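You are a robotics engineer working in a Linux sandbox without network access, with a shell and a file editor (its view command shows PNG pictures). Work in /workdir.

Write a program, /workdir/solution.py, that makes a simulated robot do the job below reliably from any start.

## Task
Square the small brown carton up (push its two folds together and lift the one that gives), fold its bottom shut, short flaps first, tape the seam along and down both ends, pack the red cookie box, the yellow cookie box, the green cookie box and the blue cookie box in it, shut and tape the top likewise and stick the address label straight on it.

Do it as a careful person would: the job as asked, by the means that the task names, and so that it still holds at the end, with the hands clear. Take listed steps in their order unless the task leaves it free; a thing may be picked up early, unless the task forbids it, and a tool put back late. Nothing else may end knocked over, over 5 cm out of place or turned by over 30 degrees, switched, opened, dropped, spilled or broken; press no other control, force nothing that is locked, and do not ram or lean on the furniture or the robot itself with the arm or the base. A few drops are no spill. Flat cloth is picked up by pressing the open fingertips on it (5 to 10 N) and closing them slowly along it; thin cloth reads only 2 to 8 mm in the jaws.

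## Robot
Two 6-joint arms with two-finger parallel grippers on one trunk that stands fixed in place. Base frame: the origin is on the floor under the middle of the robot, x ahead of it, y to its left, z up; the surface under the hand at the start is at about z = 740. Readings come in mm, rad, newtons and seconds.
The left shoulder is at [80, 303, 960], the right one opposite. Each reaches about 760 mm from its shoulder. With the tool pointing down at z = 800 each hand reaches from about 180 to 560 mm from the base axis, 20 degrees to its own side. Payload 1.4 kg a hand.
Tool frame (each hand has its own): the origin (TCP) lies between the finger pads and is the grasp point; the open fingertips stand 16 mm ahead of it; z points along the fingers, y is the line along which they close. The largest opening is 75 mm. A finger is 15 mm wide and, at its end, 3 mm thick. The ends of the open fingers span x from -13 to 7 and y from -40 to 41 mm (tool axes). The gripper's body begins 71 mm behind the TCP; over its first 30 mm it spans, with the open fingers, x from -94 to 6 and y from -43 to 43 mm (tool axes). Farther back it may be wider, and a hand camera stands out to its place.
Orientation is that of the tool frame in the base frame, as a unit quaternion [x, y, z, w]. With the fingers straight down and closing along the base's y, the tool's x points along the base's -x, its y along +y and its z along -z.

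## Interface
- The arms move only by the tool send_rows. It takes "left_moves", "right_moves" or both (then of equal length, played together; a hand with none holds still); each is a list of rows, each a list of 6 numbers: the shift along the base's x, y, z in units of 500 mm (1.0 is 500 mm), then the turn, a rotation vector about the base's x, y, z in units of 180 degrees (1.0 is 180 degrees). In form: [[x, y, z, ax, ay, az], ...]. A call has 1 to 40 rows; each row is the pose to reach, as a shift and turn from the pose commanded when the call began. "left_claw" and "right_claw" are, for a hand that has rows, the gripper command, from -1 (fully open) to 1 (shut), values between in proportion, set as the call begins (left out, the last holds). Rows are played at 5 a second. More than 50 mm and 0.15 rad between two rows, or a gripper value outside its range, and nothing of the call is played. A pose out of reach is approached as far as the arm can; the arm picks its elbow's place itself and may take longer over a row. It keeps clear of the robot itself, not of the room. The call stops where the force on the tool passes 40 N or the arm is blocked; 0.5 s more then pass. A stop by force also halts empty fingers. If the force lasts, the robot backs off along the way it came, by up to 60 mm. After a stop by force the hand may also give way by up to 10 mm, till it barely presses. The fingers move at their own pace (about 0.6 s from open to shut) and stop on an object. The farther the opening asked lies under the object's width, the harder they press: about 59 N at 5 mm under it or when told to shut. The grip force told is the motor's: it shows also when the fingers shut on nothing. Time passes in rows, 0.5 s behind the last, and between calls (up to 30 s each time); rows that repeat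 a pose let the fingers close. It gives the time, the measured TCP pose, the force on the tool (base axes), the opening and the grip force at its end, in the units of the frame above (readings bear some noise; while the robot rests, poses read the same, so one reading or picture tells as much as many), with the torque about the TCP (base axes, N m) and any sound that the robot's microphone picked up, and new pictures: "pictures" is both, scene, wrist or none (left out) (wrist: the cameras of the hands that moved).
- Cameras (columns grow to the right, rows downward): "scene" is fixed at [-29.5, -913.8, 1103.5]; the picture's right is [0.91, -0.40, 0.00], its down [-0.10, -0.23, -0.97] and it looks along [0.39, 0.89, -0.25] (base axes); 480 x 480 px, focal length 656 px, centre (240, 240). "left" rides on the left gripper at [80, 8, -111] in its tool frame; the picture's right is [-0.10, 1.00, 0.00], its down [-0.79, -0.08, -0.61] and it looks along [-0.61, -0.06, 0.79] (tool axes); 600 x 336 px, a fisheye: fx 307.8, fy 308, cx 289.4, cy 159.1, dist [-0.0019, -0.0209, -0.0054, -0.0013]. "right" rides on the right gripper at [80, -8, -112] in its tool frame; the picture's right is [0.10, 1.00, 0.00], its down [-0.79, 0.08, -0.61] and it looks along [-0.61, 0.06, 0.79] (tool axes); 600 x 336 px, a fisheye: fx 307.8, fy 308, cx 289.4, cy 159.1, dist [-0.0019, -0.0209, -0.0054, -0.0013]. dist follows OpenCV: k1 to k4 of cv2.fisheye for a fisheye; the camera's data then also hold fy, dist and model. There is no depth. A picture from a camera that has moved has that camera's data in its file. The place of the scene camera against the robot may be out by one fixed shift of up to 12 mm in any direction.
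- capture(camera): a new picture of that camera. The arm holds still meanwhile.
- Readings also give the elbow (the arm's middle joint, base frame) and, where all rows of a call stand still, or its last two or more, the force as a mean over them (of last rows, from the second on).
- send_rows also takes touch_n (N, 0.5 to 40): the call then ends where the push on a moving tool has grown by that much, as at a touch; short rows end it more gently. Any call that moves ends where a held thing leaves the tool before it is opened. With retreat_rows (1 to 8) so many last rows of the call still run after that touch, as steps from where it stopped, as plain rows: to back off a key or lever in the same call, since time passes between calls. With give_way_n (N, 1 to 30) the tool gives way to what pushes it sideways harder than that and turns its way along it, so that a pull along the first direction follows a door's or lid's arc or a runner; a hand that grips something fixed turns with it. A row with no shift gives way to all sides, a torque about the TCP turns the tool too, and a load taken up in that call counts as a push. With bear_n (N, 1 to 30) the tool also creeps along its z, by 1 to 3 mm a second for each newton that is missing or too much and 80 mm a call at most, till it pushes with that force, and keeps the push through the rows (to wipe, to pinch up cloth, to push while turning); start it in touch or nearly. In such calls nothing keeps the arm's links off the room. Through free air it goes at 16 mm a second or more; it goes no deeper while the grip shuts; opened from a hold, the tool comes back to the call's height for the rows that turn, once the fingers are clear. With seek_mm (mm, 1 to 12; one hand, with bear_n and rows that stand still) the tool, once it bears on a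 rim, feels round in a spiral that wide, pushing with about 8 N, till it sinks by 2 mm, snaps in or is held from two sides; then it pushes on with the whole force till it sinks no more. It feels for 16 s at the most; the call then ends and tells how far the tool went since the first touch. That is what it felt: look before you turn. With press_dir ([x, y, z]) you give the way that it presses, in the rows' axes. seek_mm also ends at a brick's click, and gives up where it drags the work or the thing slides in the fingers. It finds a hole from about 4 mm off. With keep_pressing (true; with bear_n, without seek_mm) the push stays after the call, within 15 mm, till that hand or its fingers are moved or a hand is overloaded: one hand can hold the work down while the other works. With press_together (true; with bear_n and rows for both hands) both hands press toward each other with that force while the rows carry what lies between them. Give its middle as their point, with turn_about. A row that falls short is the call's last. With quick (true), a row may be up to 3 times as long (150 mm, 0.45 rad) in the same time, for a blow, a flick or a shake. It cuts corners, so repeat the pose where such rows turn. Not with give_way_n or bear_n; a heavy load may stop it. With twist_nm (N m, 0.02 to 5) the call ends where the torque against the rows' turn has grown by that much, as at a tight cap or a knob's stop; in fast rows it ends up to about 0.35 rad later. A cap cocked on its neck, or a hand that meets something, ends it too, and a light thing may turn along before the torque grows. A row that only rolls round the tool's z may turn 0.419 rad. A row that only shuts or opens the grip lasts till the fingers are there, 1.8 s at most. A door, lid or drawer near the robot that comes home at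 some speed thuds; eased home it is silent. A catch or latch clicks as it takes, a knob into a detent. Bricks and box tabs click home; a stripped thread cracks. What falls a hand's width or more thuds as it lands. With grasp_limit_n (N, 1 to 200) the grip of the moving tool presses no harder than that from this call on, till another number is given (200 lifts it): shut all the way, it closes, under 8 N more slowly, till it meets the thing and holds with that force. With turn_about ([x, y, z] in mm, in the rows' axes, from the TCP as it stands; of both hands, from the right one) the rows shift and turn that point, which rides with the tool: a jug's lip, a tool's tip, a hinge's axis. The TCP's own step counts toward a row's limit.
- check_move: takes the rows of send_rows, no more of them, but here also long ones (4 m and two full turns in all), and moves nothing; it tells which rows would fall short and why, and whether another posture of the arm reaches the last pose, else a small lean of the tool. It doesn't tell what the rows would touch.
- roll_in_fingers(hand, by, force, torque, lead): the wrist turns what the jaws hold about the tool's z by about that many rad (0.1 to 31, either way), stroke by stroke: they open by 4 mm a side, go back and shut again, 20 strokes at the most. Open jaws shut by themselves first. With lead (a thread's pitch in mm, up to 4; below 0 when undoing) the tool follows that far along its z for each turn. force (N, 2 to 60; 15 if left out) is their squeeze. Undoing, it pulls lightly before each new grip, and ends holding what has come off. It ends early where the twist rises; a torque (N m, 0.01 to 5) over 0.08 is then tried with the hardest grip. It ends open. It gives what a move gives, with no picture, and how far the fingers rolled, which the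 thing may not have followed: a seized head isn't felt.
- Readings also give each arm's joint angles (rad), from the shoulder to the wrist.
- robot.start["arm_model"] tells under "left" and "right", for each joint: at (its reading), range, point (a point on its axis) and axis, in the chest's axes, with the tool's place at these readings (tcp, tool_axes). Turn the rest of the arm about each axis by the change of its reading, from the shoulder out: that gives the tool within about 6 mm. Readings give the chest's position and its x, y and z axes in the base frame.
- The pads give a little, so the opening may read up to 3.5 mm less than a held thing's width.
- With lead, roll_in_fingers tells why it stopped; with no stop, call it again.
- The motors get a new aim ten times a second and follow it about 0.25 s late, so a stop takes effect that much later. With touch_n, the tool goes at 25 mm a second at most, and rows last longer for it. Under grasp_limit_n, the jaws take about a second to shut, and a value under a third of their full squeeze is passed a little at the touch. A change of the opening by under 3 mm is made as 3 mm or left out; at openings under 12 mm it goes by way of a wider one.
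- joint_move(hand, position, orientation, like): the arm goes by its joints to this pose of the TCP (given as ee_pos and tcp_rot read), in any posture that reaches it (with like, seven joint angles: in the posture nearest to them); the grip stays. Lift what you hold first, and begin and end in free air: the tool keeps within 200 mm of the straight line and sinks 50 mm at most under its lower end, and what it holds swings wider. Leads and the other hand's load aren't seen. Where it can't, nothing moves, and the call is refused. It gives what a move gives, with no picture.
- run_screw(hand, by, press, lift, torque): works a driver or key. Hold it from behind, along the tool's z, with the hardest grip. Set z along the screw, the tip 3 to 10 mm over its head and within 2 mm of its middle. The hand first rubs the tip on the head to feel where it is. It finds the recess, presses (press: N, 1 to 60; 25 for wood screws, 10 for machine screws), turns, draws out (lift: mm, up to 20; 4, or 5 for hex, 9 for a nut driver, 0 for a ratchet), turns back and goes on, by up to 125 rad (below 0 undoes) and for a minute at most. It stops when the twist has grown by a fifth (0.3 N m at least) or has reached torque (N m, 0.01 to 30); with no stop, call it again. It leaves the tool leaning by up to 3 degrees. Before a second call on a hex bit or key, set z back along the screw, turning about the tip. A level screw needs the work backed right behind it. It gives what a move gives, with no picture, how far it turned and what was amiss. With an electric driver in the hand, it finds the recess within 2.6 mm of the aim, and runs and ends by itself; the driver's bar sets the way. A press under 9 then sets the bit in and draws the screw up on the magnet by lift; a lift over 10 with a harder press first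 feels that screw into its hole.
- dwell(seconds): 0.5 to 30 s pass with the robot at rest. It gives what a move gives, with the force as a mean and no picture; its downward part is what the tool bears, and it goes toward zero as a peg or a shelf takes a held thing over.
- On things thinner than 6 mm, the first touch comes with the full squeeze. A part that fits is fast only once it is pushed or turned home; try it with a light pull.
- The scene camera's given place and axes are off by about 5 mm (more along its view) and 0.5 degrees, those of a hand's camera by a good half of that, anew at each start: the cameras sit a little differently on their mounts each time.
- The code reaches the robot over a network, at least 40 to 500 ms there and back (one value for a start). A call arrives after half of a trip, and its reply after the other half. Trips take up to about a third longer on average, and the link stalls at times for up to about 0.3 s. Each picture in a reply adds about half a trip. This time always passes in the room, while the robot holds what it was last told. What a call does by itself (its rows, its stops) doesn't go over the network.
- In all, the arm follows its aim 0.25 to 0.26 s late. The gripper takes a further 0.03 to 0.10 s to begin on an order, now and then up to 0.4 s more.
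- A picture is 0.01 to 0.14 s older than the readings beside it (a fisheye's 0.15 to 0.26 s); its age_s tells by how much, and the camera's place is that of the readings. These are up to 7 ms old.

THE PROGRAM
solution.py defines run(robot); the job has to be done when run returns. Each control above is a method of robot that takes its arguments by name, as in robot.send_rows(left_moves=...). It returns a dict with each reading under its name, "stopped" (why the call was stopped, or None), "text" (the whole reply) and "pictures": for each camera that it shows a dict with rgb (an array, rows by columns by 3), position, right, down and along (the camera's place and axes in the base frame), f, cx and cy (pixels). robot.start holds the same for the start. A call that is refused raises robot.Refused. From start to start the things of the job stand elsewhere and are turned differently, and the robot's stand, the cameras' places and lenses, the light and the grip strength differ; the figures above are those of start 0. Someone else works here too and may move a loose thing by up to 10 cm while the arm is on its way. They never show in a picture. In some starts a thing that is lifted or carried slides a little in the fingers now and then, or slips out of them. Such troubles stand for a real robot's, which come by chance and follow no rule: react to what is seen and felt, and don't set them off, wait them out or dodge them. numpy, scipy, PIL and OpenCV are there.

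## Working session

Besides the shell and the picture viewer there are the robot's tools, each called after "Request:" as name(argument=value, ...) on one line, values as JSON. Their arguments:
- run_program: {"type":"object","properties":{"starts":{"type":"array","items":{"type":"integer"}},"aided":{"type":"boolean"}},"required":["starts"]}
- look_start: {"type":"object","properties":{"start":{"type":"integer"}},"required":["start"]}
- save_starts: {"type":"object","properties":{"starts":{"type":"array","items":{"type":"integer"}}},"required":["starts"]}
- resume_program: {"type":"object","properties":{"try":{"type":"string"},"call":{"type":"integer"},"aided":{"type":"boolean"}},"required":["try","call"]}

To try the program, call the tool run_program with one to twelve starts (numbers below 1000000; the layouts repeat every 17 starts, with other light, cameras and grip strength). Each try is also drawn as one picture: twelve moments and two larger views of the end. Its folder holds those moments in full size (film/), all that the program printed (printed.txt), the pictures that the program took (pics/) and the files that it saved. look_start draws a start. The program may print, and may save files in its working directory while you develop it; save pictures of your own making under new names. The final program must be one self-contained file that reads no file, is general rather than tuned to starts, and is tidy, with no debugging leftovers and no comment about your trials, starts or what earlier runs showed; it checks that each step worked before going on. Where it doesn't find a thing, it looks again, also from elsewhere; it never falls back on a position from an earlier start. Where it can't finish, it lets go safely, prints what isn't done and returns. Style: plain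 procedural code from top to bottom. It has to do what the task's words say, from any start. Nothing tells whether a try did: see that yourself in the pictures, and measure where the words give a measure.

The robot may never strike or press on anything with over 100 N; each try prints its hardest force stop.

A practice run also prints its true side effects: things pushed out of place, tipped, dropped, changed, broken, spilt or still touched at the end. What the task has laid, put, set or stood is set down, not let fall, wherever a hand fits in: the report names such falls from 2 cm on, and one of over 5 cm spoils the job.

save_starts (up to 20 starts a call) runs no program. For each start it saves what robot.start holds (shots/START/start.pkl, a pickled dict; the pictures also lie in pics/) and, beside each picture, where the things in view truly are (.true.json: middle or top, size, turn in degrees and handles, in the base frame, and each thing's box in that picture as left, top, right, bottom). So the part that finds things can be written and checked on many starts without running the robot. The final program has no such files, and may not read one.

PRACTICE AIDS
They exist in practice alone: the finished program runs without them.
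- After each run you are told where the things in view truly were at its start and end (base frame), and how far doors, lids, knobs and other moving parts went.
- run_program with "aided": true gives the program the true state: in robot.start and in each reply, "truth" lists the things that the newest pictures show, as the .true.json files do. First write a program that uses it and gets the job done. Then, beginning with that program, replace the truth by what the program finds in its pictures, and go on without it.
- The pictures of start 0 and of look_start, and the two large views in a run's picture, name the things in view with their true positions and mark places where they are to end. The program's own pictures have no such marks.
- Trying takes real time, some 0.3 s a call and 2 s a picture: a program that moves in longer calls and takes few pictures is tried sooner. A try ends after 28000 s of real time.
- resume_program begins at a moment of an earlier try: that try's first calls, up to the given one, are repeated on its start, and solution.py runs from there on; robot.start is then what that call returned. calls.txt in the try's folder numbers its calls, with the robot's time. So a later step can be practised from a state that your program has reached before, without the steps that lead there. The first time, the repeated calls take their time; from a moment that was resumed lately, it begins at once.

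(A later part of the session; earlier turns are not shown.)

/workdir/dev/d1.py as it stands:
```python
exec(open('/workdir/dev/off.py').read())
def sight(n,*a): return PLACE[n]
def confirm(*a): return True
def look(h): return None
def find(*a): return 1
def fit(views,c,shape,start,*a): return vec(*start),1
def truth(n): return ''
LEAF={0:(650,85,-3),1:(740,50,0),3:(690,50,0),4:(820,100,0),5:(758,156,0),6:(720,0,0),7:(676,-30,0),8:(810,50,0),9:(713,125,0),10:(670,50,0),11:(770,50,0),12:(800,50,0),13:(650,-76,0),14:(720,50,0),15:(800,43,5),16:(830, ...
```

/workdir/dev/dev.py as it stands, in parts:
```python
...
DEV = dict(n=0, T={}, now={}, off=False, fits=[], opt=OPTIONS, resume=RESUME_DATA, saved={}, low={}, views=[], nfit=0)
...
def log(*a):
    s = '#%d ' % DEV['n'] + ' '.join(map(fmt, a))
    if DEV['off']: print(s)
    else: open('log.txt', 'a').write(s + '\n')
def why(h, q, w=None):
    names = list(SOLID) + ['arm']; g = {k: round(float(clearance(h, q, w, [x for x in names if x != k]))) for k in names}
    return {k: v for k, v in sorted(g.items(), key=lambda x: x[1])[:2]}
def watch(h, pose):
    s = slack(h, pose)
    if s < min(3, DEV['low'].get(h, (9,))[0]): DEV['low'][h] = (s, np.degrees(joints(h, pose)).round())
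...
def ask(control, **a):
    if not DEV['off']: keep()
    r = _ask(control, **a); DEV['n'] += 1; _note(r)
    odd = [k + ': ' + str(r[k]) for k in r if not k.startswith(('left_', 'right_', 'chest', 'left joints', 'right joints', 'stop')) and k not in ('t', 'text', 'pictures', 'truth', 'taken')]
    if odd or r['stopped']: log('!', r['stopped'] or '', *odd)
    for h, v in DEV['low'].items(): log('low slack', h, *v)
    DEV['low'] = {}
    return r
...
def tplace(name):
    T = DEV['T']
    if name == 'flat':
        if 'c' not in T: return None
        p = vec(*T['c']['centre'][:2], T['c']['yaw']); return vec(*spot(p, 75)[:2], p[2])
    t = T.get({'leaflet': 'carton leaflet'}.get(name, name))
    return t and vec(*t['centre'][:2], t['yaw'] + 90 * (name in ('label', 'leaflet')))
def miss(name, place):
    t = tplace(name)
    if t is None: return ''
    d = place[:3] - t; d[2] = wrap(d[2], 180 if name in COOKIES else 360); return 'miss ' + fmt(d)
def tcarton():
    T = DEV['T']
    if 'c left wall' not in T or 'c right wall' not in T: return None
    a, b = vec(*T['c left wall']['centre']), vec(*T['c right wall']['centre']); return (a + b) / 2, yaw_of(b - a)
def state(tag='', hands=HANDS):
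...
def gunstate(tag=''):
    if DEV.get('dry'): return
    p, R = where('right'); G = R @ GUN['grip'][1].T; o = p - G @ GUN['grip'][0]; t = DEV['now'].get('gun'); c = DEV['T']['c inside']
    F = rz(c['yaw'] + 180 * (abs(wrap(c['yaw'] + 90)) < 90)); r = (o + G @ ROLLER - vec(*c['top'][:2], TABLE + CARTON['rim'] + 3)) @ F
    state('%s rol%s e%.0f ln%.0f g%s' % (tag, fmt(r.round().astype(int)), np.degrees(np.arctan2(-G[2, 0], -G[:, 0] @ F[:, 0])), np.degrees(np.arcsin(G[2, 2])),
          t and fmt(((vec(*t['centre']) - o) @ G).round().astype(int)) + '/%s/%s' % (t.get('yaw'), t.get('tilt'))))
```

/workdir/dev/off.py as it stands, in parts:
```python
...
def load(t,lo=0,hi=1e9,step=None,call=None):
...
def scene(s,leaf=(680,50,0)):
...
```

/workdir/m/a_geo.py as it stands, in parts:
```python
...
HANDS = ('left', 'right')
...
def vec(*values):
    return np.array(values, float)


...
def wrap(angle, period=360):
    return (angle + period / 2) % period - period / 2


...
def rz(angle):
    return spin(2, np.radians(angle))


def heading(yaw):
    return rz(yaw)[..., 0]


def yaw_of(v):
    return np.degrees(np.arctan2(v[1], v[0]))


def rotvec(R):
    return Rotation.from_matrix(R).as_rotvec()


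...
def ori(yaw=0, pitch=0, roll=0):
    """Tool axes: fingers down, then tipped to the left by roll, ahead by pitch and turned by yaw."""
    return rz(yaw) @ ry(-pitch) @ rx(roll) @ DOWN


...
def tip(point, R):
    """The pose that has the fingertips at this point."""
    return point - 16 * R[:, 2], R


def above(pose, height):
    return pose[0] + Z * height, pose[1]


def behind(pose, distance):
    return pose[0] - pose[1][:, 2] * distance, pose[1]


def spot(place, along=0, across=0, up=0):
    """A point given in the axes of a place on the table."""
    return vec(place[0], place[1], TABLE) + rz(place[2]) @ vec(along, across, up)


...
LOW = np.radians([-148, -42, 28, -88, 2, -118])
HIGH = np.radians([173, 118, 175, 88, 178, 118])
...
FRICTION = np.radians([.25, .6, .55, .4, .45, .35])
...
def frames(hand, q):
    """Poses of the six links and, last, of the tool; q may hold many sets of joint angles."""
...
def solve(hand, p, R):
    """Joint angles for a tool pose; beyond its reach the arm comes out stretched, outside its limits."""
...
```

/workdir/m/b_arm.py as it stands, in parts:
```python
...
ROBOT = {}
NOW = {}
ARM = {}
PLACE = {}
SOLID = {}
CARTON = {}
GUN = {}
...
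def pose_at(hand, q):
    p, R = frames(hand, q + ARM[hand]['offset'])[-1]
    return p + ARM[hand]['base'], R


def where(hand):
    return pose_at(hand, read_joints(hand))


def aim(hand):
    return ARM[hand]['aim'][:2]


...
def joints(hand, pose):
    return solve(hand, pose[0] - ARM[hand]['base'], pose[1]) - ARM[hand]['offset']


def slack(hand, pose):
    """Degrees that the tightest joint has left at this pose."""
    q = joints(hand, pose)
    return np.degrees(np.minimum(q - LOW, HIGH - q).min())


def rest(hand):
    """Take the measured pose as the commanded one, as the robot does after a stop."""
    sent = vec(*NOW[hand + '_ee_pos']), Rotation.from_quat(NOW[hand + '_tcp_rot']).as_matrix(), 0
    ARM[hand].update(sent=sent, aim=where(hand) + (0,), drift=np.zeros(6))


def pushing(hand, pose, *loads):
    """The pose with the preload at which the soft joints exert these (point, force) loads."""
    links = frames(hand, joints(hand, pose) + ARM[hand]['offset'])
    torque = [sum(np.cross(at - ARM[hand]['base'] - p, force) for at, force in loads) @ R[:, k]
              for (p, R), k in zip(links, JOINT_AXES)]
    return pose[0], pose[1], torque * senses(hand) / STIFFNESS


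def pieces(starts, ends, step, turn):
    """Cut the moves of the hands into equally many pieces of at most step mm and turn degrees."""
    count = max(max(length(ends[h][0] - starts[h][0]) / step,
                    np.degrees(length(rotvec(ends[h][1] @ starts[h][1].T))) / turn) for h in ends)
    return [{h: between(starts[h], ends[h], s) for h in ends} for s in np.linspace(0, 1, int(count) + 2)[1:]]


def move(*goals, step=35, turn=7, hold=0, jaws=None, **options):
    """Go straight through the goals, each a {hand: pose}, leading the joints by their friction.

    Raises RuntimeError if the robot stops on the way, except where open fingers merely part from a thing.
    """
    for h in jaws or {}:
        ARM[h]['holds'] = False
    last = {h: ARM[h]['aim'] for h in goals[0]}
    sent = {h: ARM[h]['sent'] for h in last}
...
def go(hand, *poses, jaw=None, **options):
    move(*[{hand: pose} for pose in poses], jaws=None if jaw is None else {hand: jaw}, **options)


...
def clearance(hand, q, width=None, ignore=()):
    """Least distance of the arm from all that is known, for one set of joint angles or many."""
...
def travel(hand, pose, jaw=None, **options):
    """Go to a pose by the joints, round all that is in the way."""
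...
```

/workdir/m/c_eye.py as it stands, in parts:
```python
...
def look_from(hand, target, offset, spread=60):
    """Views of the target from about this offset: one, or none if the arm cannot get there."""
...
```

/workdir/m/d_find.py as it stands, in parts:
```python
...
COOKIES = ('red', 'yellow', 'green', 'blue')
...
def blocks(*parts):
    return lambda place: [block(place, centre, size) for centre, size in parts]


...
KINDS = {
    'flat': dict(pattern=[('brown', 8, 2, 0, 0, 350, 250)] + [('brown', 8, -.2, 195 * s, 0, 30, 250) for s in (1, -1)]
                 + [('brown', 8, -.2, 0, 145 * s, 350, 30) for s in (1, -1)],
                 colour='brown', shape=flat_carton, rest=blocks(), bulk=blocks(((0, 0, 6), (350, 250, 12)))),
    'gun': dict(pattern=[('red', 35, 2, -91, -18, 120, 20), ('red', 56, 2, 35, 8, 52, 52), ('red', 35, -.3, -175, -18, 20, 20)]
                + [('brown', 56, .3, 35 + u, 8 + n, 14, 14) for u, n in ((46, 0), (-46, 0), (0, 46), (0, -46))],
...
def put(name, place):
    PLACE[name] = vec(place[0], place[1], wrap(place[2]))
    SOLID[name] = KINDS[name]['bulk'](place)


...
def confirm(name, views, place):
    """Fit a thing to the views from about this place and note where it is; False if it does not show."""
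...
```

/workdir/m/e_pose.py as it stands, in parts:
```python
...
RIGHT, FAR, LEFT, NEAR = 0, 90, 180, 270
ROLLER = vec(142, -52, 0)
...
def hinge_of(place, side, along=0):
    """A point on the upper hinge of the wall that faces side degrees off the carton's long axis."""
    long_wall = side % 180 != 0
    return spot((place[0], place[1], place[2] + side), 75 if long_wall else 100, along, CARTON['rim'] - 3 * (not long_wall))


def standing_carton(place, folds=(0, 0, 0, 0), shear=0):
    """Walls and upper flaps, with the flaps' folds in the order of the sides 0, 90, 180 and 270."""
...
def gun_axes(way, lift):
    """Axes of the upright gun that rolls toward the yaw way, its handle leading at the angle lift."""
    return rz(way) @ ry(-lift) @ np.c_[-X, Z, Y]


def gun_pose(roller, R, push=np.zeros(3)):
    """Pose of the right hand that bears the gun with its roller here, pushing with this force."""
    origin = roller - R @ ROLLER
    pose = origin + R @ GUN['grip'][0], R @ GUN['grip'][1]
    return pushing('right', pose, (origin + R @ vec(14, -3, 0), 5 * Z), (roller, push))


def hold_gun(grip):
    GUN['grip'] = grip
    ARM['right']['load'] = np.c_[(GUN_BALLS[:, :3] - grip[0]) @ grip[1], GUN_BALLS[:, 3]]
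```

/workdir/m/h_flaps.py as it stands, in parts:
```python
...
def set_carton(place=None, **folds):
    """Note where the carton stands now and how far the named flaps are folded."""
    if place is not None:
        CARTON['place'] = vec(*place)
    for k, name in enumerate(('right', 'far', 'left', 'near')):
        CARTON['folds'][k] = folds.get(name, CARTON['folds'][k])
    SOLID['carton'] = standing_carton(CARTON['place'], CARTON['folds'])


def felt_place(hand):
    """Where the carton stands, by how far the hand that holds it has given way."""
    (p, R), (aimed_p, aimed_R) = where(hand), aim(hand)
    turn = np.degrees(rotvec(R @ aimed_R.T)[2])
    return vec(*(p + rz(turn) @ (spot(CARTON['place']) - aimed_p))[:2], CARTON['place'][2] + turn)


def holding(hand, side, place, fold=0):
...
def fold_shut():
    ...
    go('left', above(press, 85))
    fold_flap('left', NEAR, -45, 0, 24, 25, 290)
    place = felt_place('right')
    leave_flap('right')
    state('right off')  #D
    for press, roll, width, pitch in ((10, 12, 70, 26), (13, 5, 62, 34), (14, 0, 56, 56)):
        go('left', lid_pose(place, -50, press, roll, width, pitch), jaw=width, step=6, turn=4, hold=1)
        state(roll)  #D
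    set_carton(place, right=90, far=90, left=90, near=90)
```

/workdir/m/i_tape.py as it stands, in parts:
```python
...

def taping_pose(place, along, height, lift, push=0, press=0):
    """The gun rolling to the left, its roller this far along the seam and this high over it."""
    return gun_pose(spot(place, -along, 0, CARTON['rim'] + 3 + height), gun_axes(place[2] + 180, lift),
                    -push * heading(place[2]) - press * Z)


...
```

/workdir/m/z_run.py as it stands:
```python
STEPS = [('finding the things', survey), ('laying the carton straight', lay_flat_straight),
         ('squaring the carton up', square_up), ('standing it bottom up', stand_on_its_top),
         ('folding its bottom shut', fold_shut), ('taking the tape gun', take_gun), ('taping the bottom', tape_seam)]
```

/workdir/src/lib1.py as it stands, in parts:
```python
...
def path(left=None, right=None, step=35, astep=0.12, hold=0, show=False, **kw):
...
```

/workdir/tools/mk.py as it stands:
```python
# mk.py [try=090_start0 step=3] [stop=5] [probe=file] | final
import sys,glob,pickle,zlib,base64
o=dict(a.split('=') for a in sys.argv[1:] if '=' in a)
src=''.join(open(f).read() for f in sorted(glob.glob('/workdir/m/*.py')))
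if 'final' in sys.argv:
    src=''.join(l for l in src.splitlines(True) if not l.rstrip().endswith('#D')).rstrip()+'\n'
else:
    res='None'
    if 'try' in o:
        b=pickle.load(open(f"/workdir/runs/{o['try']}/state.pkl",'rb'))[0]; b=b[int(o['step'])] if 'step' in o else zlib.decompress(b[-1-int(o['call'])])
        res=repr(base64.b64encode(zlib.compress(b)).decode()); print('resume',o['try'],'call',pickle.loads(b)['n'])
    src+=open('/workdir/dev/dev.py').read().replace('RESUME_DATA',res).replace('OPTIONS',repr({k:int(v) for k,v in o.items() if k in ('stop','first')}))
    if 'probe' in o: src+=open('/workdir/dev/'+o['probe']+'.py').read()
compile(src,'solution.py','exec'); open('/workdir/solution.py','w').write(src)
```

View /workdir/view/a.png

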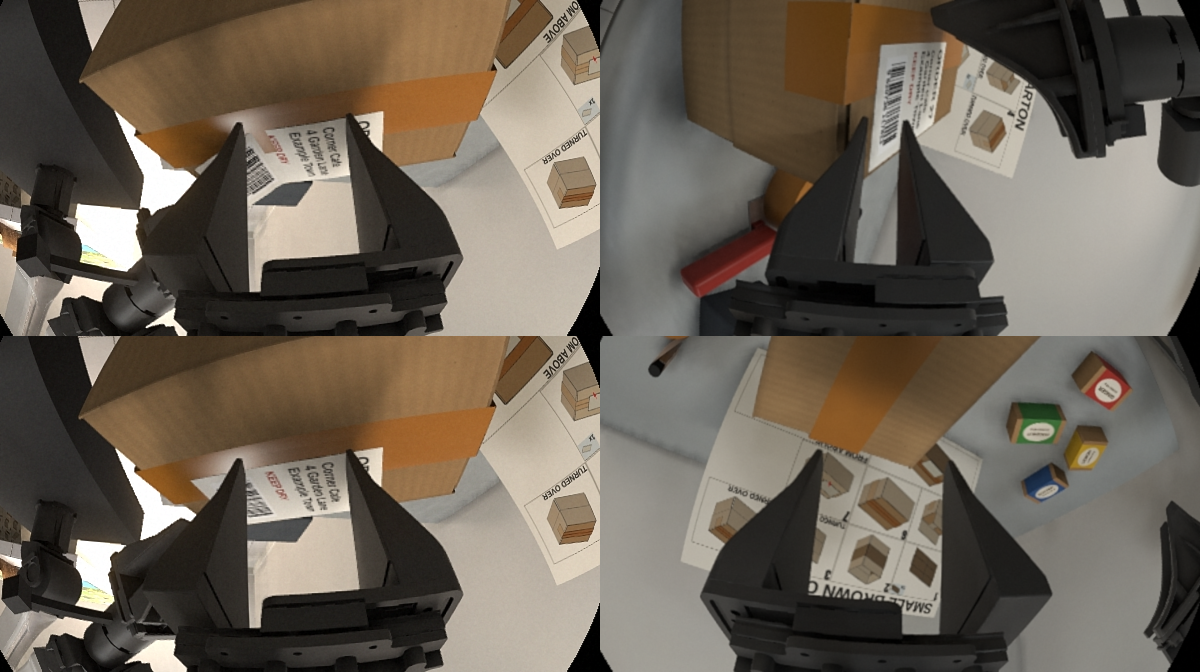

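```bash
cd /workdir && ls dev; python3 - <<'E'
import pickle
d=pickle.load(open('runs/101_start4/cm.pkl','rb'))
print(len(d),[type(x) for x in d[0]])
seen=0
T=[x[-1] for x in d]
T=sorted(T,key=lambda t:len(str(t)))
print(str(T[0])[:600]); print(str(T[len(T)//2])[:900])
E
grep -n "CARTON\['place'\]\|CARTON.update\|set_carton\|SOLID\['carton'\]" m/g_open.py; sed -n '/^def stand_on_its_top/,$p' m/g_open.py
```

```text
d1.py
dev.py
off.py
p.py
900 [<class 'int'>, <class 'numpy.ndarray'>, <class 'str'>]
every row is in reach
left hand would fall short: row 2 (row 2: the arm would meet the other arm; short by 17.0 mm and 0.052 rad; another posture of the arm reaches the last pose)
right hand would fall short: row 2 (row 2: the arm would meet the other arm; short by 63.0 mm and 0.157 rad; another posture of the arm reaches the last pose)
132:    CARTON.update(rim=175, place=vec(388, -15, -90), folds=[0, 0, 0, 0])
133:    end = hinge_of(CARTON['place'], FAR, -30)
151:    set_carton()
def stand_on_its_top():
    """Take the tube by its upper bottom flap, swing it upright in the air and set it down bottom up."""
    place, angle = PLACE['flat'], np.radians(CARTON['angle'])
    start = spot(place, 150 * np.cos(angle) - 45, -98, 5 + 150 * np.sin(angle))
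    tipped = start + heading(place[2] + 90) * 70 + Z * 85
    CARTON.update(rim=175, place=vec(388, -15, -90), folds=[0, 0, 0, 0])
    end = hinge_of(CARTON['place'], FAR, -30)

    def pose(point, lean=57, share=0):
        return pinch('right', point + (end - tipped) * (share, share, 0), (place[2] + 90) * (1 - share), lean, 38, 0)

    travel('right', behind(pose(start + 4 * Z), 58), jaw=70)
    go('right', pose(start + 4 * Z), step=15, hold=1)
    go('right', pose(start + 20 * Z + 8 * X), pose(tipped), jaw=13, step=15)
    if not .4 < grip('right', 0) < 10:
        raise RuntimeError('the fingers missed the flap')
    state('pinched')  #D
    del SOLID['flat']
    go('right', *[pose(tipped + Z * up, lean, share) for up, lean, share in ((30, 57, 0), (55, 38, .3), (50, 20, .7), (18, 4, 1))],
       step=20, turn=5, hold=1)
    state('turned')  #D
    go('right', pinch('right', end, 0, 0, 38, 44), step=8, hold=1)
    state('down')  #D
    shift('right', Z * (where('right')[0] - aim('right')[0] - 6))
    set_carton()
```

```bash
cd /workdir && python3 - <<'E'
import re,glob
for f in glob.glob('m/*.py'):
    s=open(f).read(); t=s.replace("CARTON['place']","PLACE['carton']")
    if t!=s: open(f,'w').write(t)
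def sub(f,a,b):
    s=open(f).read(); assert s.count(a)==1,(f,a,s.count(a)); open(f,'w').write(s.replace(a,b))
sub('m/g_open.py',"""    CARTON.update(rim=175, place=vec(388, -15, -90), folds=[0, 0, 0, 0])
    end = hinge_of(PLACE['carton'], FAR, -30)
""","""    CARTON.update(rim=175, folds=[0, 0, 0, 0])
    goal = vec(388, -15, -90)
    end = hinge_of(goal, FAR, -30)
""")
sub('m/g_open.py',"    set_carton()\n","    set_carton(goal)\n")
sub('m/h_flaps.py',"""    if place is not None:
        PLACE['carton'] = vec(*place)
    for k, name in enumerate(('right', 'far', 'left', 'near')):
        CARTON['folds'][k] = folds.get(name, CARTON['folds'][k])
    SOLID['carton'] = standing_carton(PLACE['carton'], CARTON['folds'])
""","""    for k, name in enumerate(('right', 'far', 'left', 'near')):
        CARTON['folds'][k] = folds.get(name, CARTON['folds'][k])

    def shape(place):
        return standing_carton(place, CARTON['folds'])

    top = CARTON['rim'] + 75 * (min(CARTON['folds']) < 45)
    ring = [('brown', top, -.25, *patch) for s in (1, -1) for patch in ((125 * s, 0, 30, 150), (0, 100 * s, 200, 30))]
    KINDS['carton'] = dict(pattern=[('brown', z, 1.5, 0, 0, 200, 150) for z in (0, top)] + ring, top=top,
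                           colour='brown', shape=shape, rest=blocks(), bulk=shape)
    put('carton', PLACE['carton'] if place is None else place)
""")
sub('m/h_flaps.py',"""    set_carton(place, right=90, far=90, left=90, near=90)
""","""    set_carton(place, right=90, far=90, left=90, near=90)
    views = look_from('right', spot(place, 30, 0, CARTON['rim']), vec(-50, -170, 190))
    if not views or not confirm('carton', views, place):
        raise RuntimeError('the flaps do not lie flat')
""")
s=open('m/b_arm.py').read()
a=s.index('def move(');b=s.index('def go(')
new='''def make_rows(goals, step, turn):
    """Rows that go straight through the goals, each a {hand: pose}, and lead the joints by their friction.

    Each row gives, for each hand, the pose to send, the pose aimed at, the way the joints drift and the goal's number.
    """
    rows = [{h: ARM[h] for h in goals[0]}]
    before = {h: joints(h, aim(h)) + ARM[h]['aim'][2] for h in goals[0]}
    for number, goal in enumerate(goals):
        goal = {h: (tuple(pose) + (0,))[:3] for h, pose in goal.items()}
        for piece in pieces({h: rows[-1][h]['aim'] for h in goal}, goal, step, turn):
            raw, drift = {}, {}
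            for h, pose in piece.items():
                if slack(h, pose) < -6:
                    log('REACH', h, pose[0], np.degrees(joints(h, pose)))  #D
                    raise RuntimeError(f'a pose lies out of the {h} arm\\'s reach')
                watch(h, pose)  #D
                q = joints(h, pose) + pose[2]
                drift[h] = np.clip(rows[-1][h]['drift'] + (q - before[h]) / np.radians(.2), -1, 1)
                before[h] = q
                raw[h] = frames(h, np.clip(q + FRICTION * drift[h], LOW + .01, HIGH - .01))[-1] + (0,)
            rows += [{h: dict(sent=sent[h], aim=piece[h], drift=drift[h], goal=number) for h in goal}
                     for sent in pieces({h: rows[-1][h]['sent'] for h in goal}, raw, 48, 8.3)]
    return rows[1:]


def as_moves(rows):
    return {h + '_moves': [np.r_[(row[h]['sent'][0] - p) / 500, rotvec(row[h]['sent'][1] @ R.T) / np.pi].tolist() for row in rows]
            for h in rows[0] for p, R, _ in [ARM[h]['sent']]}


def allowed(*goals):
    """Whether the robot itself would go through these goals."""
    return 'fall short' not in ask('check_move', **as_moves(make_rows(goals, 44, 8)[:40]))['text']


def move(*goals, step=35, turn=7, hold=0, jaws=None, **options):
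    """Go straight through the goals, each a {hand: pose}.

    Raises RuntimeError if the robot stops on the way, except where open fingers merely part from a thing.
    """
    for h in jaws or {}:
        ARM[h]['holds'] = False
    rows = make_rows(goals, step, turn)
    rows += rows[-1:] * hold
    claws = {h + '_claw': float(1 - width / 37.5) for h, width in (jaws or {}).items()}
    for first in range(0, len(rows), 40):
        part = rows[first:first + 40]
        reply = ask('send_rows', **as_moves(part), **claws, **options)
        if reply['stopped'] or 'out of reach' in reply['text']:
            for h in goals[0]:
                rest(h)
            parted = re.search(r'row (\\d+) \\((\\w+) hand\\): the held thing left', reply['stopped'] or '')
            if parted and not ARM[parted[2]]['holds']:
                row = part[:int(parted[1])][-1]
                return move(*goals[row[parted[2]]['goal']:], step=step, turn=turn, hold=hold, **options)
            raise RuntimeError(f'a move was stopped ({reply["stopped"] or "out of reach"})')
        for h, row in part[-1].items():
            ARM[h].update(row)


'''
open('m/b_arm.py','w').write(s[:a]+new+s[b:])
sub('dev/dev.py',"if odd or r['stopped']: log('!', r['stopped'] or '', *odd)","if control == 'check_move': log('?', r['text'][:110])\n    elif odd or r['stopped']: log('!', r['stopped'] or '', *odd)")
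s=open('m/i_tape.py').read()
a=s.index('def taping_pose(')
new='''def leaning(pose, press, pull=np.zeros(3)):
    """This pose of the left hand with its fingertips pressing down and pulling."""
    return pushing('left', pose, (behind(pose, -16)[0], pull - press * Z))


def taping_goals(path, holder=None):
    """Goals for points (along, height, lift, push, press) of the roller's way to the left, measured from the seam's middle.

    holder is the pose and the force with which the left hand keeps the carton still.
    """
    place = PLACE['carton']
    way = -heading(place[2])
    goals = []
    for along, height, lift, push, press in path:
        roller = spot(place, *vec(-along, 0, CARTON['rim'] + 3 + height) + GUN['lead'])
        goals.append({'right': gun_pose(roller, gun_axes(place[2] + 180, lift), push * way - press * Z)})
        if holder:
            goals[-1]['left'] = leaning(*holder, -.7 * push * way)
    return goals


def roll(*path, holder=None, step=5, hold=1):
    """Roll along a path and lead the gun by what it lags where it is free; gives how far along and how high it is."""
    move(*taping_goals(path, holder), step=step, hold=hold)
    along, height, _, push, press = path[-1]
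    place, (p, R) = PLACE['carton'], where('right')
    felt = (p + R @ ((ROLLER - GUN['grip'][0]) @ GUN['grip'][1]) - spot(place, up=CARTON['rim'] + 3)) @ rz(place[2])
    GUN['lead'] = np.clip(GUN['lead'] + .7 * (vec(-along, 0, height) - felt) * (push == 0, 1, press == 0), -15, 15)
    GUN['sounds'] += NOW['heard']
    gunstate(path[-1])  #D
    return -felt[0], felt[2]


def start_tape(lid):
    """Stick the tape's end to the right end wall and roll up and over the edge."""
    travel('right', taping_goals([(-160, -52, 78, 0, 0)])[0]['right'])
    for along in (-145, -130):
        roll((along, -52, 78, 0, 0))
    for push in (4.5, 5.5, 6.5):
        roll((-125, -52, 78, 0, 0), (-114.5, -52, 78, push, 0), holder=lid, hold=9)
        roll((-114.5, -30, 70, push, 0), (-114.5, -12, 63, push, 0), holder=lid)
        if 'rip' in GUN['sounds']:
            break
        roll((-125, -12, 63, 0, 0), holder=lid)
    else:
        raise RuntimeError('the tape did not take')
    for height in (11, 16, 21):
        if roll((-114.5, 0, 60, 1.5, 0), (-111, height, 58, 1, 0), (-92, height, 56, 0, 0), holder=lid)[0] > -101:
            return
    raise RuntimeError('the tape gun did not get over the edge')


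def end_tape():
    """Roll over the left edge and down that wall, with the left hand on the tape behind the gun, and cut."""
    place = PLACE['carton']
    roll((99, 11.5, 34, 0, 1.5), (110, 8, 33, 0, .5), (118, -3, 32, 0, 0), (118, -14, 30, 0, 0))
    down = [(114.5, -14, 30, -4, 0), (114.5, -34, 29, -4, 0), (114.5, -54, 28, -4, 0)]
    cuts = [(114.5, -54, lift, -4, 0) for lift in (40, 46, 51, 56)]
    away = [(114.5, -54, 46, 0, 0), (135, -54, 40, 0, 0)]
    holders = [(tip(spot(place, along, across, CARTON['rim'] + 4), ori(yaw, pitch, -7)), 10) for along, across, yaw, pitch in (
        (20, -15, -15, 35), (20, 0, -15, 30), (40, 0, -20, 35), (0, -10, -15, 30), (20, -15, -5, 35))]
    travel('left', above(holders[0][0], 30))
    for holder in holders: log(allowed(*taping_goals(down + cuts + away, holder)), why('left', joints('left', holder[0])))  #D
    holder = holders[0]
    go('left', leaning(*holder), step=10, hold=1)
    for point in down:
        roll(point, holder=holder)
    for point in cuts:
        roll(point, holder=holder, hold=4)
        if 'snap' in GUN['sounds']:
            break
    roll(*away, holder=holder)


def tape_seam():
    """Roll the tape up the right end wall, along the seam and down the left one, and cut it."""
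    place, lid = PLACE['carton'], aim('left')
    GUN.update(lead=np.zeros(3), sounds='')
    start_tape((lid, 14))
    roll((-88, 11.5, 56, 0, 6), (-55, 11.5, 56, 0, 6))
    go('left', lid, *[(lid[0] - heading(place[2]) * back + Z * up, lid[1]) for back, up in ((20, 30), (180, 60))])
    travel('left', pose_at('left', np.radians([10, -25, 90, 55, 90, 0])), jaw=40)
    for along, lift in ((-10, 50), (40, 43), (88, 36)):
        roll((along, 11.5, lift, 0, 6), step=8)
    end_tape()


'''
open('m/i_tape.py','w').write(s[:a]+new)
E
cat > dev/p.py <<'E'
_tg = take_gun
def tg():
    PLACE['carton'] = CARTON['place']; set_carton(); place = PLACE['carton']; log(place)
    views = look_from('right', spot(place, 30, 0, CARTON['rim']), vec(-50, -170, 190))
    confirm('carton', views, place); state(); _tg()
STEPS[5] = ('gun', tg)
E
python3 - <<'E'
s=open('/workdir/dev/dev.py').read()
s=s.replace("    t = T.get({'leaflet'","    if name == 'carton': return tcarton() and vec(*tcarton()[0][:2], tcarton()[1])\n    t = T.get({'leaflet'").replace("180 if name in COOKIES else 360","180 if name in COOKIES + ('carton',) else 360")
a=s.index("    state('%s rol")
s=s[:a]+"""    m = tcarton(); T = DEV['now']
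    log(tag, 'rol', r.round().astype(int), 'e%.0f ln%.0f y%.0f' % (np.degrees(np.arctan2(-G[2, 0], -G[:, 0] @ F[:, 0])), np.degrees(np.arcsin(G[2, 2])), wrap(yaw_of(G[:, 2] @ F) - 90, 180)),
        'g', t and ((vec(*t['centre']) - o) @ G).round().astype(int), 'F', np.round(NOW['right_ft_force']).astype(int), 'c', m[0][:2].round().astype(int), round(m[1]),
        *[k.split()[1][0].upper() + k.split()[2][0] + '%.0f' % T[k]['now'] for k in sorted(T) if 'flap' in k and abs(T[k]['now']) > 2.5 and abs(T[k]['now'] - 90) > 2.5])
"""
open('/workdir/dev/dev.py','w').write(s)
E
python3 tools/mk.py try=098_start0 step=5 probe=p
```

```text
resume 098_start0 call 167
```

Request:
resume_program(try="098_start0", call=167, aided=true)

```text
start 0: the program ran to its end; ended at 389 s after 30 calls; force stops 0; side effects: tape gun is still touched; picture: runs/102_start0/film.png
truly, at the start (base frame, mm): small brown carton middle [350.0, 84.0, 741.0], turned -99.0 degrees; red cookie box middle [305.0, 311.0, 759.0], turned -77.0 degrees; small brown carton inside top [306.0, 91.0, 818.0], turned -99.0 degrees; yellow cookie box middle [413.0, 425.0, 759.0], turned -144.0 degrees; green cookie box middle [437.0, 292.0, 759.0], turned -54.0 degrees; blue cookie box middle [534.0, 454.0, 759.0], turned 179.0 degrees; address label middle [371.0, -434.0, 815.0], turned -90.0 degrees; small brown carton back bottom flap middle [239.0, -50.0, 750.0], turned to 0.0 degrees (shut 90.0, open 0.0); small brown carton back wall middle [326.0, -64.0, 750.0], turned to 178.0 degrees (shut 90.0, open 0.0); small brown carton right wall middle [322.0, -89.0, 744.0], turned to 2.0 degrees (shut 90.0, open 0.0); small brown carton front bottom flap middle [263.0, 98.0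, 741.0], turned to 0.0 degrees (shut 90.0, open 0.0); small brown carton left bottom flap middle [271.0, 122.0, 748.0], turned to 0.0 degrees (shut 90.0, open 0.0); small brown carton left wall middle [354.0, 108.0, 748.0], turned to 2.0 degrees (shut 90.0, open 0.0); small brown carton back top flap middle [413.0, -78.0, 750.0], turned to 0.0 degrees (shut 90.0, open 0.0); small brown carton right top flap middle [405.0, -103.0, 744.0], turned to -0.0 degrees (shut 90.0, open 0.0); small brown carton front top flap middle [437.0, 70.0, 741.0], turned to 0.0 degrees (shut 90.0, open 0.0)
truly, at the end (base frame, mm): small brown carton middle [342.0, -6.0, 865.0], turned -90.0 degrees; red cookie box middle [305.0, 311.0, 759.0], turned -77.0 degrees; small brown carton inside top [418.0, -6.0, 910.0], turned -90.0 degrees; yellow cookie box middle [413.0, 425.0, 759.0], turned -144.0 degrees; green cookie box middle [340.0, 487.0, 759.0], turned 20.0 degrees; blue cookie box middle [534.0, 454.0, 759.0], turned 179.0 degrees; address label middle [371.0, -434.0, 815.0], turned -90.0 degrees; red tape gun middle [427.0, 160.0, 1053.0], turned -93.0 degrees; small brown carton left bottom flap middle [417.0, 55.0, 912.0], turned to 90.0 degrees (shut 90.0, open 0.0); small brown carton left wall middle [418.0, 93.0, 865.0], turned to 88.3 degrees (shut 90.0, open 0.0); small brown carton front bottom flap middle [380.0, -6.0, 915.0], turned to 90.3 degrees (shut 90.0, open 0.0); small brown carton back bottom flap middle [457.0, -10.0, 915.0], turned to 90.3 degrees (shut 90.0, open 0.0); small brown carton back wall middle [495.0, -10.0, 865.0], turned to 91.7 degrees (shut 90.0, open 0.0); small brown carton left top flap middle [418.0, 93.0, 781.0], turned to 0.0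 degrees (shut 90.0, open 0.0); small brown carton right bottom flap middle [419.0, -72.0, 912.0], turned to 90.0 degrees (shut 90.0, open 0.0); carton leaflet middle [651.0, 85.0, 873.0], turned -93.0 degrees
truly, parts that move: small brown carton back bottom flap turns from 90 (shut) to 0 (open) degrees: 0 at the start, 0 to 90.3 on the way, 90.3 at the end; small brown carton back wall turns from 90 (shut) to 0 (open) degrees: 178 at the start, 91.7 to 178 on the way, 91.7 at the end; small brown carton right wall turns from 90 (shut) to 0 (open) degrees: 2 at the start, 2 to 88.3 on the way, 88.3 at the end; small brown carton front bottom flap turns from 90 (shut) to 0 (open) degrees: 0 at the start, 0 to 90.3 on the way, 90.3 at the end; small brown carton left bottom flap turns from 90 (shut) to 0 (open) degrees: 0 at the start, 0 to 90 on the way, 90 at the end; small brown carton left wall turns from 90 (shut) to 0 (open) degrees: 2 at the start, 2 to 88.3 on the way, 88.3 at the end; small brown carton back top flap turns from 90 (shut) to 0 (open) degrees: 0 at the start, 0 to 2.1 on the way, 2.1 at the end; small brown carton right top flap turns from 90 (shut) to 0 (open) degrees: -0 at the start, -0 to -0 on the way, -0 at the end
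FAIL 6 # 197 a pose lies out of the right arm's reach
```

```bash
cd /workdir && tools/l 102_start0 167 200
```

```text
#167 == 5 gun t 316 cpu 0
#167 [419.1 -17.7 -90.5]
#169 carton [417.5 -11.2 -92.2] 0.80 miss [1.5 1.8 0. ]
#169  l d[-2 -2 -1] F[0 0 16] w56 r d[1 -1 1] F[2 0 0] w75 mid [416 -13 865] y-92 t90 th88 Bb90 Fb90 Lb90 Rb90
#171 gun [444.1 -259.4 20.6] 0.88 miss [0.1 0.6 0.6]
#173 gun [446. -260.9 20.1] 0.80 miss [2. -0.9 0.1]
#178 dragged gun [517.1 -309.7 -66.9] [508. -305. 769.] y-67.0 t0
#180 gun [509.8 -308.7 293.7] 0.82 miss [1.8 -3.7 0.7]
#182 gun [510.3 -306.9 -66.6] 0.92 miss [2.3 -1.9 0.4]
#185 lifted rol [-444 -118 -92] e-0 ln90 y78 g [-4 -2 -1] F [-3 -1 -4] c [416 -13] -92
#185 == 6 taping the bottom t 352 cpu 2
#187 (-145, -52, 78, 0, 0) rol [-143 -3 -47] e79 ln-1 y-0 g [-1 3 0] F [-2 -2 -4] c [416 -13] -92
#188 (-130, -52, 78, 0, 0) rol [-131 -2 -51] e79 ln-1 y-0 g [-1 4 0] F [-1 -2 -4] c [416 -13] -92
#189 !  heard: rip
#189 (-114.5, -52, 78, 4.5, 0) rol [-109 3 -48] e80 ln-1 y-1 g [-1 6 0] F [-1 -5 -4] c [418 -8] -90
#190 (-114.5, -12, 63, 4.5, 0) rol [-111 5 -14] e66 ln-1 y-2 g [-1 4 0] F [-1 -5 -5] c [418 -8] -90
#191 (-92, 11, 56, 0, 0) rol [-99 7 7] e57 ln-0 y-2 g [-1 3 1] F [-1 -2 -4] c [418 -8] -90
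#192 !  heard: rip, rip
#192 (-55, 11.5, 56, 0, 6) rol [-66 5 7] e55 ln0 y-3 g [0 3 1] F [-2 -2 1] c [418 -8] -90
#195 !  heard: rip, rip
#195 (-10, 11.5, 50, 0, 6) rol [-15 2 6] e50 ln0 y-3 g [-1 4 0] F [-2 -3 1] c [418 -8] -90
#196 !  heard: rip, rip
#196 (40, 11.5, 43, 0, 6) rol [37 -1 6] e44 ln0 y-3 g [-1 3 0] F [0 -3 0] c [418 -8] -90
#197 !  heard: rip
#197 (88, 11.5, 36, 0, 6) rol [86 -3 6] e37 ln0 y-3 g [0 2 -1] F [-2 -4 0] c [418 -8] -90
#197 REACH right [429. 246.3 1029.4] [68.7 79.7 21.1 -16.8 151.1 -68.5]
#197 FAIL a pose lies out of the right arm's reach ['tape_seam', 'end_tape', 'roll', 'move', 'make_rows']
```

```bash
cd /workdir && cat > /tmp/a.py <<'E'
exec(open('/workdir/dev/d1.py').read())
scene(0)
for n in COOKIES+('flat','gun'): SOLID.pop(n)
GUN['lead']=np.zeros(3)
pts=[(-160,-52,78,0,0),(-114.5,-52,78,0,0),(-114.5,0,60,0,0),(88,11.5,36,0,0),(110,8,33,0,0),(110,8,42,0,0),(118,-3,32,0,0),(118,-3,40,0,0),(114.5,-14,30,0,0),(114.5,-14,36,0,0),(114.5,-54,28,0,0),(114.5,-54,34,0,0),(135,-54,40,0,0)]
print([p[:3] for p in pts])
for rim in (175,103):
  for p in (6,12,20):
    hold_gun((vec(-40,-18,0),ori(180,p)))
    for pl in ((418,-10,-92),(418,-10,-85),(418,-10,-78),(418,-45,-85),(400,-45,-85)):
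        CARTON.update(rim=rim,folds=[90]*4); set_carton(pl)
        P=[g['right'] for g in taping_goals(pts)]
        q=np.array([joints('right',x) for x in P]); m=np.degrees(np.minimum(q-LOW,HIGH-q))
        print(rim,p,pl,' '.join('%d:%d'%(k.argmin()+1,k.min()) for k in m),'cl',int(clearance('right',q,22,('carton','arm','table')).min()))
E
tools/o
```

```text
[(-160, -52, 78), (-114.5, -52, 78), (-114.5, 0, 60), (88, 11.5, 36), (110, 8, 33), (110, 8, 42), (118, -3, 32), (118, -3, 40), (114.5, -14, 30), (114.5, -14, 36), (114.5, -54, 28), (114.5, 
175 6 (418, -10, -92) 3:21 4:27 5:35 5:21 3:0 3:19 3:-14 3:11 3:-14 3:8 3:-14 3:8 3:1 cl 67
175 6 (418, -10, -85) 3:22 3:26 2:39 5:26 5:25 5:25 3:23 5:25 3:24 5:25 3:24 5:25 5:24 cl 50
175 6 (418, -10, -78) 3:24 3:26 2:36 5:31 5:30 5:30 5:29 5:30 5:29 5:30 5:29 5:29 5:29 cl 34
175 6 (418, -45, -85) 3:19 3:22 2:33 5:27 5:26 5:26 5:25 5:26 5:25 5:26 5:25 5:26 5:25 cl 48
175 6 (400, -45, -85) 3:16 3:19 2:30 5:25 5:24 5:25 5:24 5:24 5:24 5:24 5:24 5:24 5:23 cl 39
175 12 (418, -10, -92) 4:13 4:10 4:23 5:27 3:18 5:26 3:11 3:23 3:12 3:21 3:11 3:21 3:16 cl 64
175 12 (418, -10, -85) 4:16 4:14 4:27 5:32 5:31 5:31 5:30 5:30 5:30 5:30 5:30 5:30 5:30 cl 51
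175 12 (418, -10, -78) 4:17 4:16 4:29 5:37 5:35 5:36 5:35 5:35 5:35 5:35 4:34 4:31 4:32 cl 36
175 12 (418, -45, -85) 3:15 4:15 4:28 5:33 5:32 5:32 5:31 5:32 5:32 5:32 5:31 4:30 4:31 cl 50
175 12 (400, -45, -85) 3:12 3:15 3:28 5:31 5:30 5:30 5:30 5:30 5:30 5:30 5:30 4:28 4:29 cl 40
175 20 (418, -10, -92) 4:-8 4:-10 4:7 4:33 3:31 4:33 3:26 5:34 3:27 3:33 3:26 4:31 3:27 cl 51
175 20 (418, -10, -85) 4:-4 4:-6 4:11 4:30 4:35 4:29 4:35 4:30 4:34 4:30 4:30 4:26 4:26 cl 39
175 20 (418, -10, -78) 4:-2 4:-3 4:13 4:27 4:31 4:27 4:30 4:27 4:29 4:26 4:24 4:21 4:21 cl 35
175 20 (418, -45, -85) 4:-3 4:-5 4:12 4:26 4:29 4:25 4:29 4:25 4:28 4:24 4:23 4:20 4:19 cl 39
175 20 (400, -45, -85) 4:-3 4:-5 4:12 4:24 4:27 4:23 4:27 4:23 4:26 4:23 4:21 4:18 4:17 cl 34
103 6 (418, -10, -92) 4:2 4:3 4:18 5:21 3:11 5:20 3:0 3:19 3:-2 3:14 3:-14 3:9 3:4 cl 23
103 6 (418, -10, -85) 4:4 4:4 4:19 5:26 5:25 5:25 5:24 5:25 5:24 5:25 3:23 5:25 5:24 cl 2
103 6 (418, -10, -78) 4:5 4:6 4:20 5:31 5:30 5:30 5:29 5:30 5:29 5:30 5:29 5:29 5:29 cl -7
103 6 (418, -45, -85) 4:4 4:4 4:19 5:27 5:26 5:26 5:25 5:26 5:25 5:26 5:25 5:26 5:25 cl 1
103 6 (400, -45, -85) 4:3 4:3 4:18 5:25 5:24 5:25 5:24 5:24 5:24 5:24 5:24 5:24 5:23 cl -6
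103 12 (418, -10, -92) 4:-16 4:-14 4:3 5:27 3:23 5:26 3:15 5:26 3:14 3:24 3:7 3:19 3:15 cl 19
103 12 (418, -10, -85) 4:-12 4:-11 4:6 4:30 5:31 4:30 5:30 5:30 5:30 5:30 5:30 4:28 4:29 cl -7
103 12 (418, -10, -78) 4:-10 4:-9 4:7 4:26 4:30 4:26 4:30 4:26 4:29 4:26 4:25 4:22 4:23 cl -20
103 12 (418, -45, -85) 4:-13 4:-12 4:5 4:24 4:28 4:24 4:29 4:25 4:27 4:25 4:24 4:21 4:21 cl -7
103 12 (400, -45, -85) 4:-15 4:-15 4:4 4:22 4:26 4:22 4:27 4:23 4:26 4:23 4:22 4:19 4:19 cl -19
103 20 (418, -10, -92) 4:-38 4:-34 4:-12 4:23 4:30 4:22 3:28 4:24 3:27 4:26 3:21 4:24 4:24 cl 13
103 20 (418, -10, -85) 4:-33 4:-31 4:-10 4:19 4:24 4:18 4:25 4:20 4:25 4:20 4:22 4:18 4:17 cl -10
103 20 (418, -10, -78) 4:-29 4:-28 4:-8 4:15 4:20 4:15 4:20 4:15 4:19 4:16 4:16 4:12 4:12 cl -33
103 20 (418, -45, -85) 4:-35 4:-33 4:-11 4:14 4:18 4:13 4:18 4:14 4:18 4:14 4:15 4:11 4:10 cl -12
103 20 (400, -45, -85) 4:-40 4:-37 4:-13 4:12 4:16 4:11 4:17 4:12 4:16 4:12 4:13 4:9 4:8 cl -27
```

```bash
cd /workdir && for t in 098_start0 098_start9; do awk '/== 4/{f=1} f' runs/$t/log.txt | grep mid | sed -E 's/ l d.* mid/ /; s/ t[0-9]+ / /' | awk 'NR%2==1 || /holds|dragged|off/' | cut -c1-70; echo; done
```

```text
#115 holds  [401 -7 865] y-89 th91
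#118 dragged  [412 -15 866] y-90 th91
#121 (0, 16, 190)  [417 -20 868] y-88 th90 Rb11
#123 (38, 34, 198)  [418 -14 866] y-88 th89 Rb30
#125 (71, 70, 226)  [416 -15 865] y-89 th90 Rb70
#129 over  [418 -14 865] y-89 th90 Rb150
#134 holds  [415 -16 866] y-90 th92 Rb86
#140 (35, 23, 132)  [410 -18 865] y-88 th92 Lb15 Rb86
#142 (60, 65, 191)  [410 -18 865] y-88 th92 Lb62 Rb86
#146 over  [411 -10 865] y-89 th87 Lb152 Rb86
#150 pressed  [410 -10 865] y-89 th87 Lb94 Rb95
#152 58  [410 -12 865] y-90 th87 Bb57 Lb94 Rb95
#157 (36, 13, 225)  [412 -12 865] y-91 th88 Bb58 Fb12 Lb86 Rb89
#159 (43, 32, 359)  [415 -12 865] y-92 th88 Bb58 Fb26 Lb87 Rb89
#161 (73, 81, 400)  [416 -12 865] y-92 th89 Bb58 Fb82 Lb89 Rb89
#164 right off  [417 -14 865] y-92 th89 Bb58 Fb90 Lb90 Rb90
#166 5  [418 -14 865] y-93 th88 Bb86 Fb90 Ft-3 Lb90 Rb90

#125 holds  [398 -11 865] y-91 th91
#128 dragged  [412 -16 866] y-90 th91
#131 (0, 14, 190)  [415 -18 867] y-89 th90 Rb11
#133 (38, 33, 196)  [414 -8 866] y-90 th91 Rb27
#135 (71, 73, 222)  [415 -8 865] y-90 th91 Rb70
#139 over  [416 -8 865] y-90 th90 Rb152
#144 holds  [415 -8 866] y-91 th91 Rb87
#150 (29, 18, 153)  [412 -12 866] y-89 th92 Lb18 Rb87
#152 (52, 46, 221)  [412 -12 866] y-89 th92 Lb46 Rb87
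#154 (75, 84, 287)  [410 -12 865] y-89 th92 Lb83 Rb87
#158 over  [412 -4 865] y-90 th87 Lb149 Rb87
#162 pressed  [412 -4 865] y-90 th88 Lb93 Rb96
#164 58  [413 -4 866] y-90 th87 Bb57 Lb93 Rb96
#169 (41, 20, 207)  [416 -6 865] y-91 th88 Bb58 Fb13 Lb86 Rb89
#171 (58, 54, 300)  [417 -6 865] y-91 th88 Bb58 Fb49 Lb88 Rb88
#173 (90, 90, 316)  [416 -6 865] y-91 th88 Bb58 Fb90 Lb90 Rb90
#175 right off  [416 -7 865] y-91 th88 Bb55 Fb90 Lb90 Rb90
#176 12  [418 -6 865] y-91 th87 Bb71 Fb90 Lb90 Rb90
#178 0  [415 -6 865] y-91 th87 Bb90 Fb90 Lb90 Rb90
```

```bash
cd /workdir && cat > /tmp/a.py <<'E'
exec(open('/workdir/dev/d1.py').read())
scene(0)
for n in COOKIES+('flat','gun','leaflet','label'): SOLID.pop(n)
GUN['lead']=np.zeros(3)
import itertools
for rim in (175,103):
  res=[]
  CARTON.update(rim=rim,folds=[90]*4)
  for p,x,y,yaw in itertools.product((-6,-3,0,3,6,9,12),(420,435,450),(-50,-35,-20,-5,10),(-90,-86,-82,-78)):
    hold_gun((vec(-40,-18,0),ori(180,p)))
    out=[]
    set_carton((x,y,yaw+2))
    q=np.array([joints('right',g['right']) for g in taping_goals([(-140,-52,76,0,0),(-114.5,-52,76,0,0)])])
    a=np.degrees(np.minimum(q-LOW,HIGH-q)).min(); c=clearance('right',q,22,('carton','arm','table')).min()
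    # end: mm of extra travel left
    e=-30
    for d in (-20,-10,0,10,20,30,40):
        set_carton((x,y+d,yaw-2))
        if min(slack('right',g['right']) for g in taping_goals([(118,-3,34,0,0),(114.5,-54,29,0,0)]))>1: e=d
    res.append((min(a/8,c/12,e/15),p,x,y,yaw,round(a),round(c),e))
  res.sort(reverse=True)
  for x in (420,435,450):
    for r in [r for r in res if r[2]==x][:5]: print(rim,np.round(r[0],2),r[1:])
E
tools/o
```

```text
175 2.67 (9, 420, -5, -78, 23, 141, 40)
175 2.67 (9, 420, -20, -78, 24, 141, 40)
175 2.67 (9, 420, -20, -82, 23, 139, 40)
175 2.67 (9, 420, -35, -78, 22, 141, 40)
175 2.67 (6, 420, -5, -78, 27, 153, 40)
175 2.67 (9, 435, -5, -78, 23, 145, 40)
175 2.67 (9, 435, -20, -78, 24, 145, 40)
175 2.67 (9, 435, -20, -82, 23, 142, 40)
175 2.67 (9, 435, -35, -78, 24, 144, 40)
175 2.67 (9, 435, -35, -82, 23, 142, 40)
175 2.67 (9, 450, -5, -78, 23, 150, 40)
175 2.67 (9, 450, -20, -78, 24, 149, 40)
175 2.67 (9, 450, -20, -82, 23, 146, 40)
175 2.67 (9, 450, -35, -78, 24, 149, 40)
175 2.67 (9, 450, -35, -82, 23, 146, 40)
103 2.67 (-3, 420, -35, -78, 21, 120, 40)
103 2.67 (-6, 420, -35, -78, 23, 125, 40)
103 2.67 (-6, 420, -50, -78, 22, 125, 40)
103 2.62 (0, 420, -20, -78, 21, 108, 40)
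103 2.51 (-3, 420, -50, -78, 20, 120, 40)
103 2.67 (0, 435, -20, -78, 21, 113, 40)
103 2.67 (-3, 435, -35, -78, 24, 125, 40)
103 2.67 (-3, 435, -50, -78, 23, 124, 40)
103 2.67 (-3, 435, -50, -82, 22, 122, 40)
103 2.67 (-6, 435, -50, -78, 25, 136, 40)
103 2.67 (0, 450, -35, -78, 22, 118, 40)
103 2.67 (0, 450, -50, -78, 21, 118, 40)
103 2.67 (-3, 450, -35, -78, 27, 130, 40)
103 2.67 (-3, 450, -50, -78, 26, 130, 40)
103 2.67 (-6, 450, -50, -78, 28, 142, 40)
```

```bash
cd /workdir && python3 - <<'E'
s=open('/tmp/a.py').read()
s=s.replace("; c=clearance('right',q,22,('carton','arm','table')).min()","; c=clearance('right',joints('right',taping_goals([(114.5,-54,29,0,0)])[0]['right']),22,('carton','arm','table'))+15")
s=s.replace("(175,103)","(103,)").replace("(-50,-35,-20,-5,10)","(-80,-65,-50,-35,-20,-5,10)").replace("(-90,-86,-82,-78)","(-93,-90,-87,-84,-81,-78)").replace("[:5]","[:8]")
open('/tmp/a.py','w').write(s)
E
tools/o
```

```text
103 2.67 (-3, 420, -35, -78, 21, 35, 40)
103 2.67 (-6, 420, -35, -78, 23, 44, 40)
103 2.67 (-6, 420, -50, -78, 22, 44, 40)
103 2.66 (-6, 420, -50, -81, 21, 45, 40)
103 2.61 (-6, 420, -65, -78, 21, 44, 40)
103 2.51 (-3, 420, -50, -78, 20, 35, 40)
103 2.5 (-6, 420, -65, -81, 20, 45, 40)
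103 2.49 (-6, 420, -80, -78, 20, 44, 40)
103 2.67 (-3, 435, -35, -78, 24, 35, 40)
103 2.67 (-3, 435, -50, -78, 23, 35, 40)
103 2.67 (-3, 435, -50, -81, 22, 38, 40)
103 2.67 (-3, 435, -65, -78, 22, 35, 40)
103 2.67 (-6, 435, -50, -78, 25, 44, 40)
103 2.67 (-6, 435, -65, -78, 24, 44, 40)
103 2.67 (-6, 435, -65, -81, 23, 47, 40)
103 2.67 (-6, 435, -80, -78, 23, 44, 40)
103 2.67 (-3, 450, -35, -78, 27, 38, 40)
103 2.67 (-3, 450, -50, -78, 26, 38, 40)
103 2.67 (-3, 450, -50, -81, 25, 43, 40)
103 2.67 (-3, 450, -65, -78, 25, 38, 40)
103 2.67 (-3, 450, -65, -81, 24, 43, 40)
103 2.67 (-3, 450, -65, -84, 23, 50, 40)
103 2.67 (-3, 450, -80, -78, 24, 37, 40)
103 2.67 (-3, 450, -80, -81, 23, 42, 40)
```

```bash
cd /workdir && cat > dev/p.py <<'E'
def probe():
    rng=np.random.default_rng(1); out=[]
    q0=solve('left',*ARM['left']['sent'][:2]); r0=solve('right',*ARM['right']['sent'][:2])
    for h in HANDS: ARM[h].update(offset=np.zeros(6),base=np.zeros(3))
    GUN['lead']=np.zeros(3)
    while len(out)<600:
        CARTON['rim']=rng.choice((103,175)); hold_gun((vec(-40,-18,0),ori(180,rng.uniform(-6,14))))
        pl=rng.uniform((410,-50,-90),(440,20,-78)); set_carton(pl)
        pt=[(110,8,33,0,0),(114.5,-14,30,-4,0),(114.5,-54,28,-4,0),(114.5,-54,55,-4,0)][rng.integers(4)]
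        P=taping_goals([pt])[0]['right']; qr=joints('right',P)+P[2]
        L=leaning(tip(spot(pl,rng.uniform(-30,70),rng.uniform(-40,50),CARTON['rim']+4),ori(rng.uniform(-50,10),rng.uniform(15,55),rng.uniform(-20,15))),10)
        ql=joints('left',L)+L[2]
        if min(np.minimum(q-LOW,HIGH-q).min() for q in (ql,qr))<.05: continue
        d=np.radians(vec(rng.normal(0,.3),1,rng.normal(0,.5),rng.normal(0,.5),rng.normal(0,.5),0)); hi=ql-d*25; lo=ql+d*15
        hi=np.clip(hi,LOW+.05,HIGH-.05); lo=np.clip(lo,LOW+.05,HIGH-.05)
        QL=np.r_[[q0]*3,np.linspace(q0,hi,7)[1:],np.linspace(hi,lo,32)[1:]]; QR=np.r_[np.linspace(r0,qr,4)[1:],[qr]*37]
        rows=[{'left':dict(sent=frames('left',a)[-1]),'right':dict(sent=frames('right',b)[-1])} for a,b in zip(QL,QR)]
        out.append((QL,qr,ql,ROBOT['link'].check_move(**as_moves(rows))['text']))
    pickle.dump(out,open('cm.pkl','wb'))
E
python3 tools/mk.py try=102_start0 call=197 first=7 probe=p
```

```text
resume 102_start0 call 197
```

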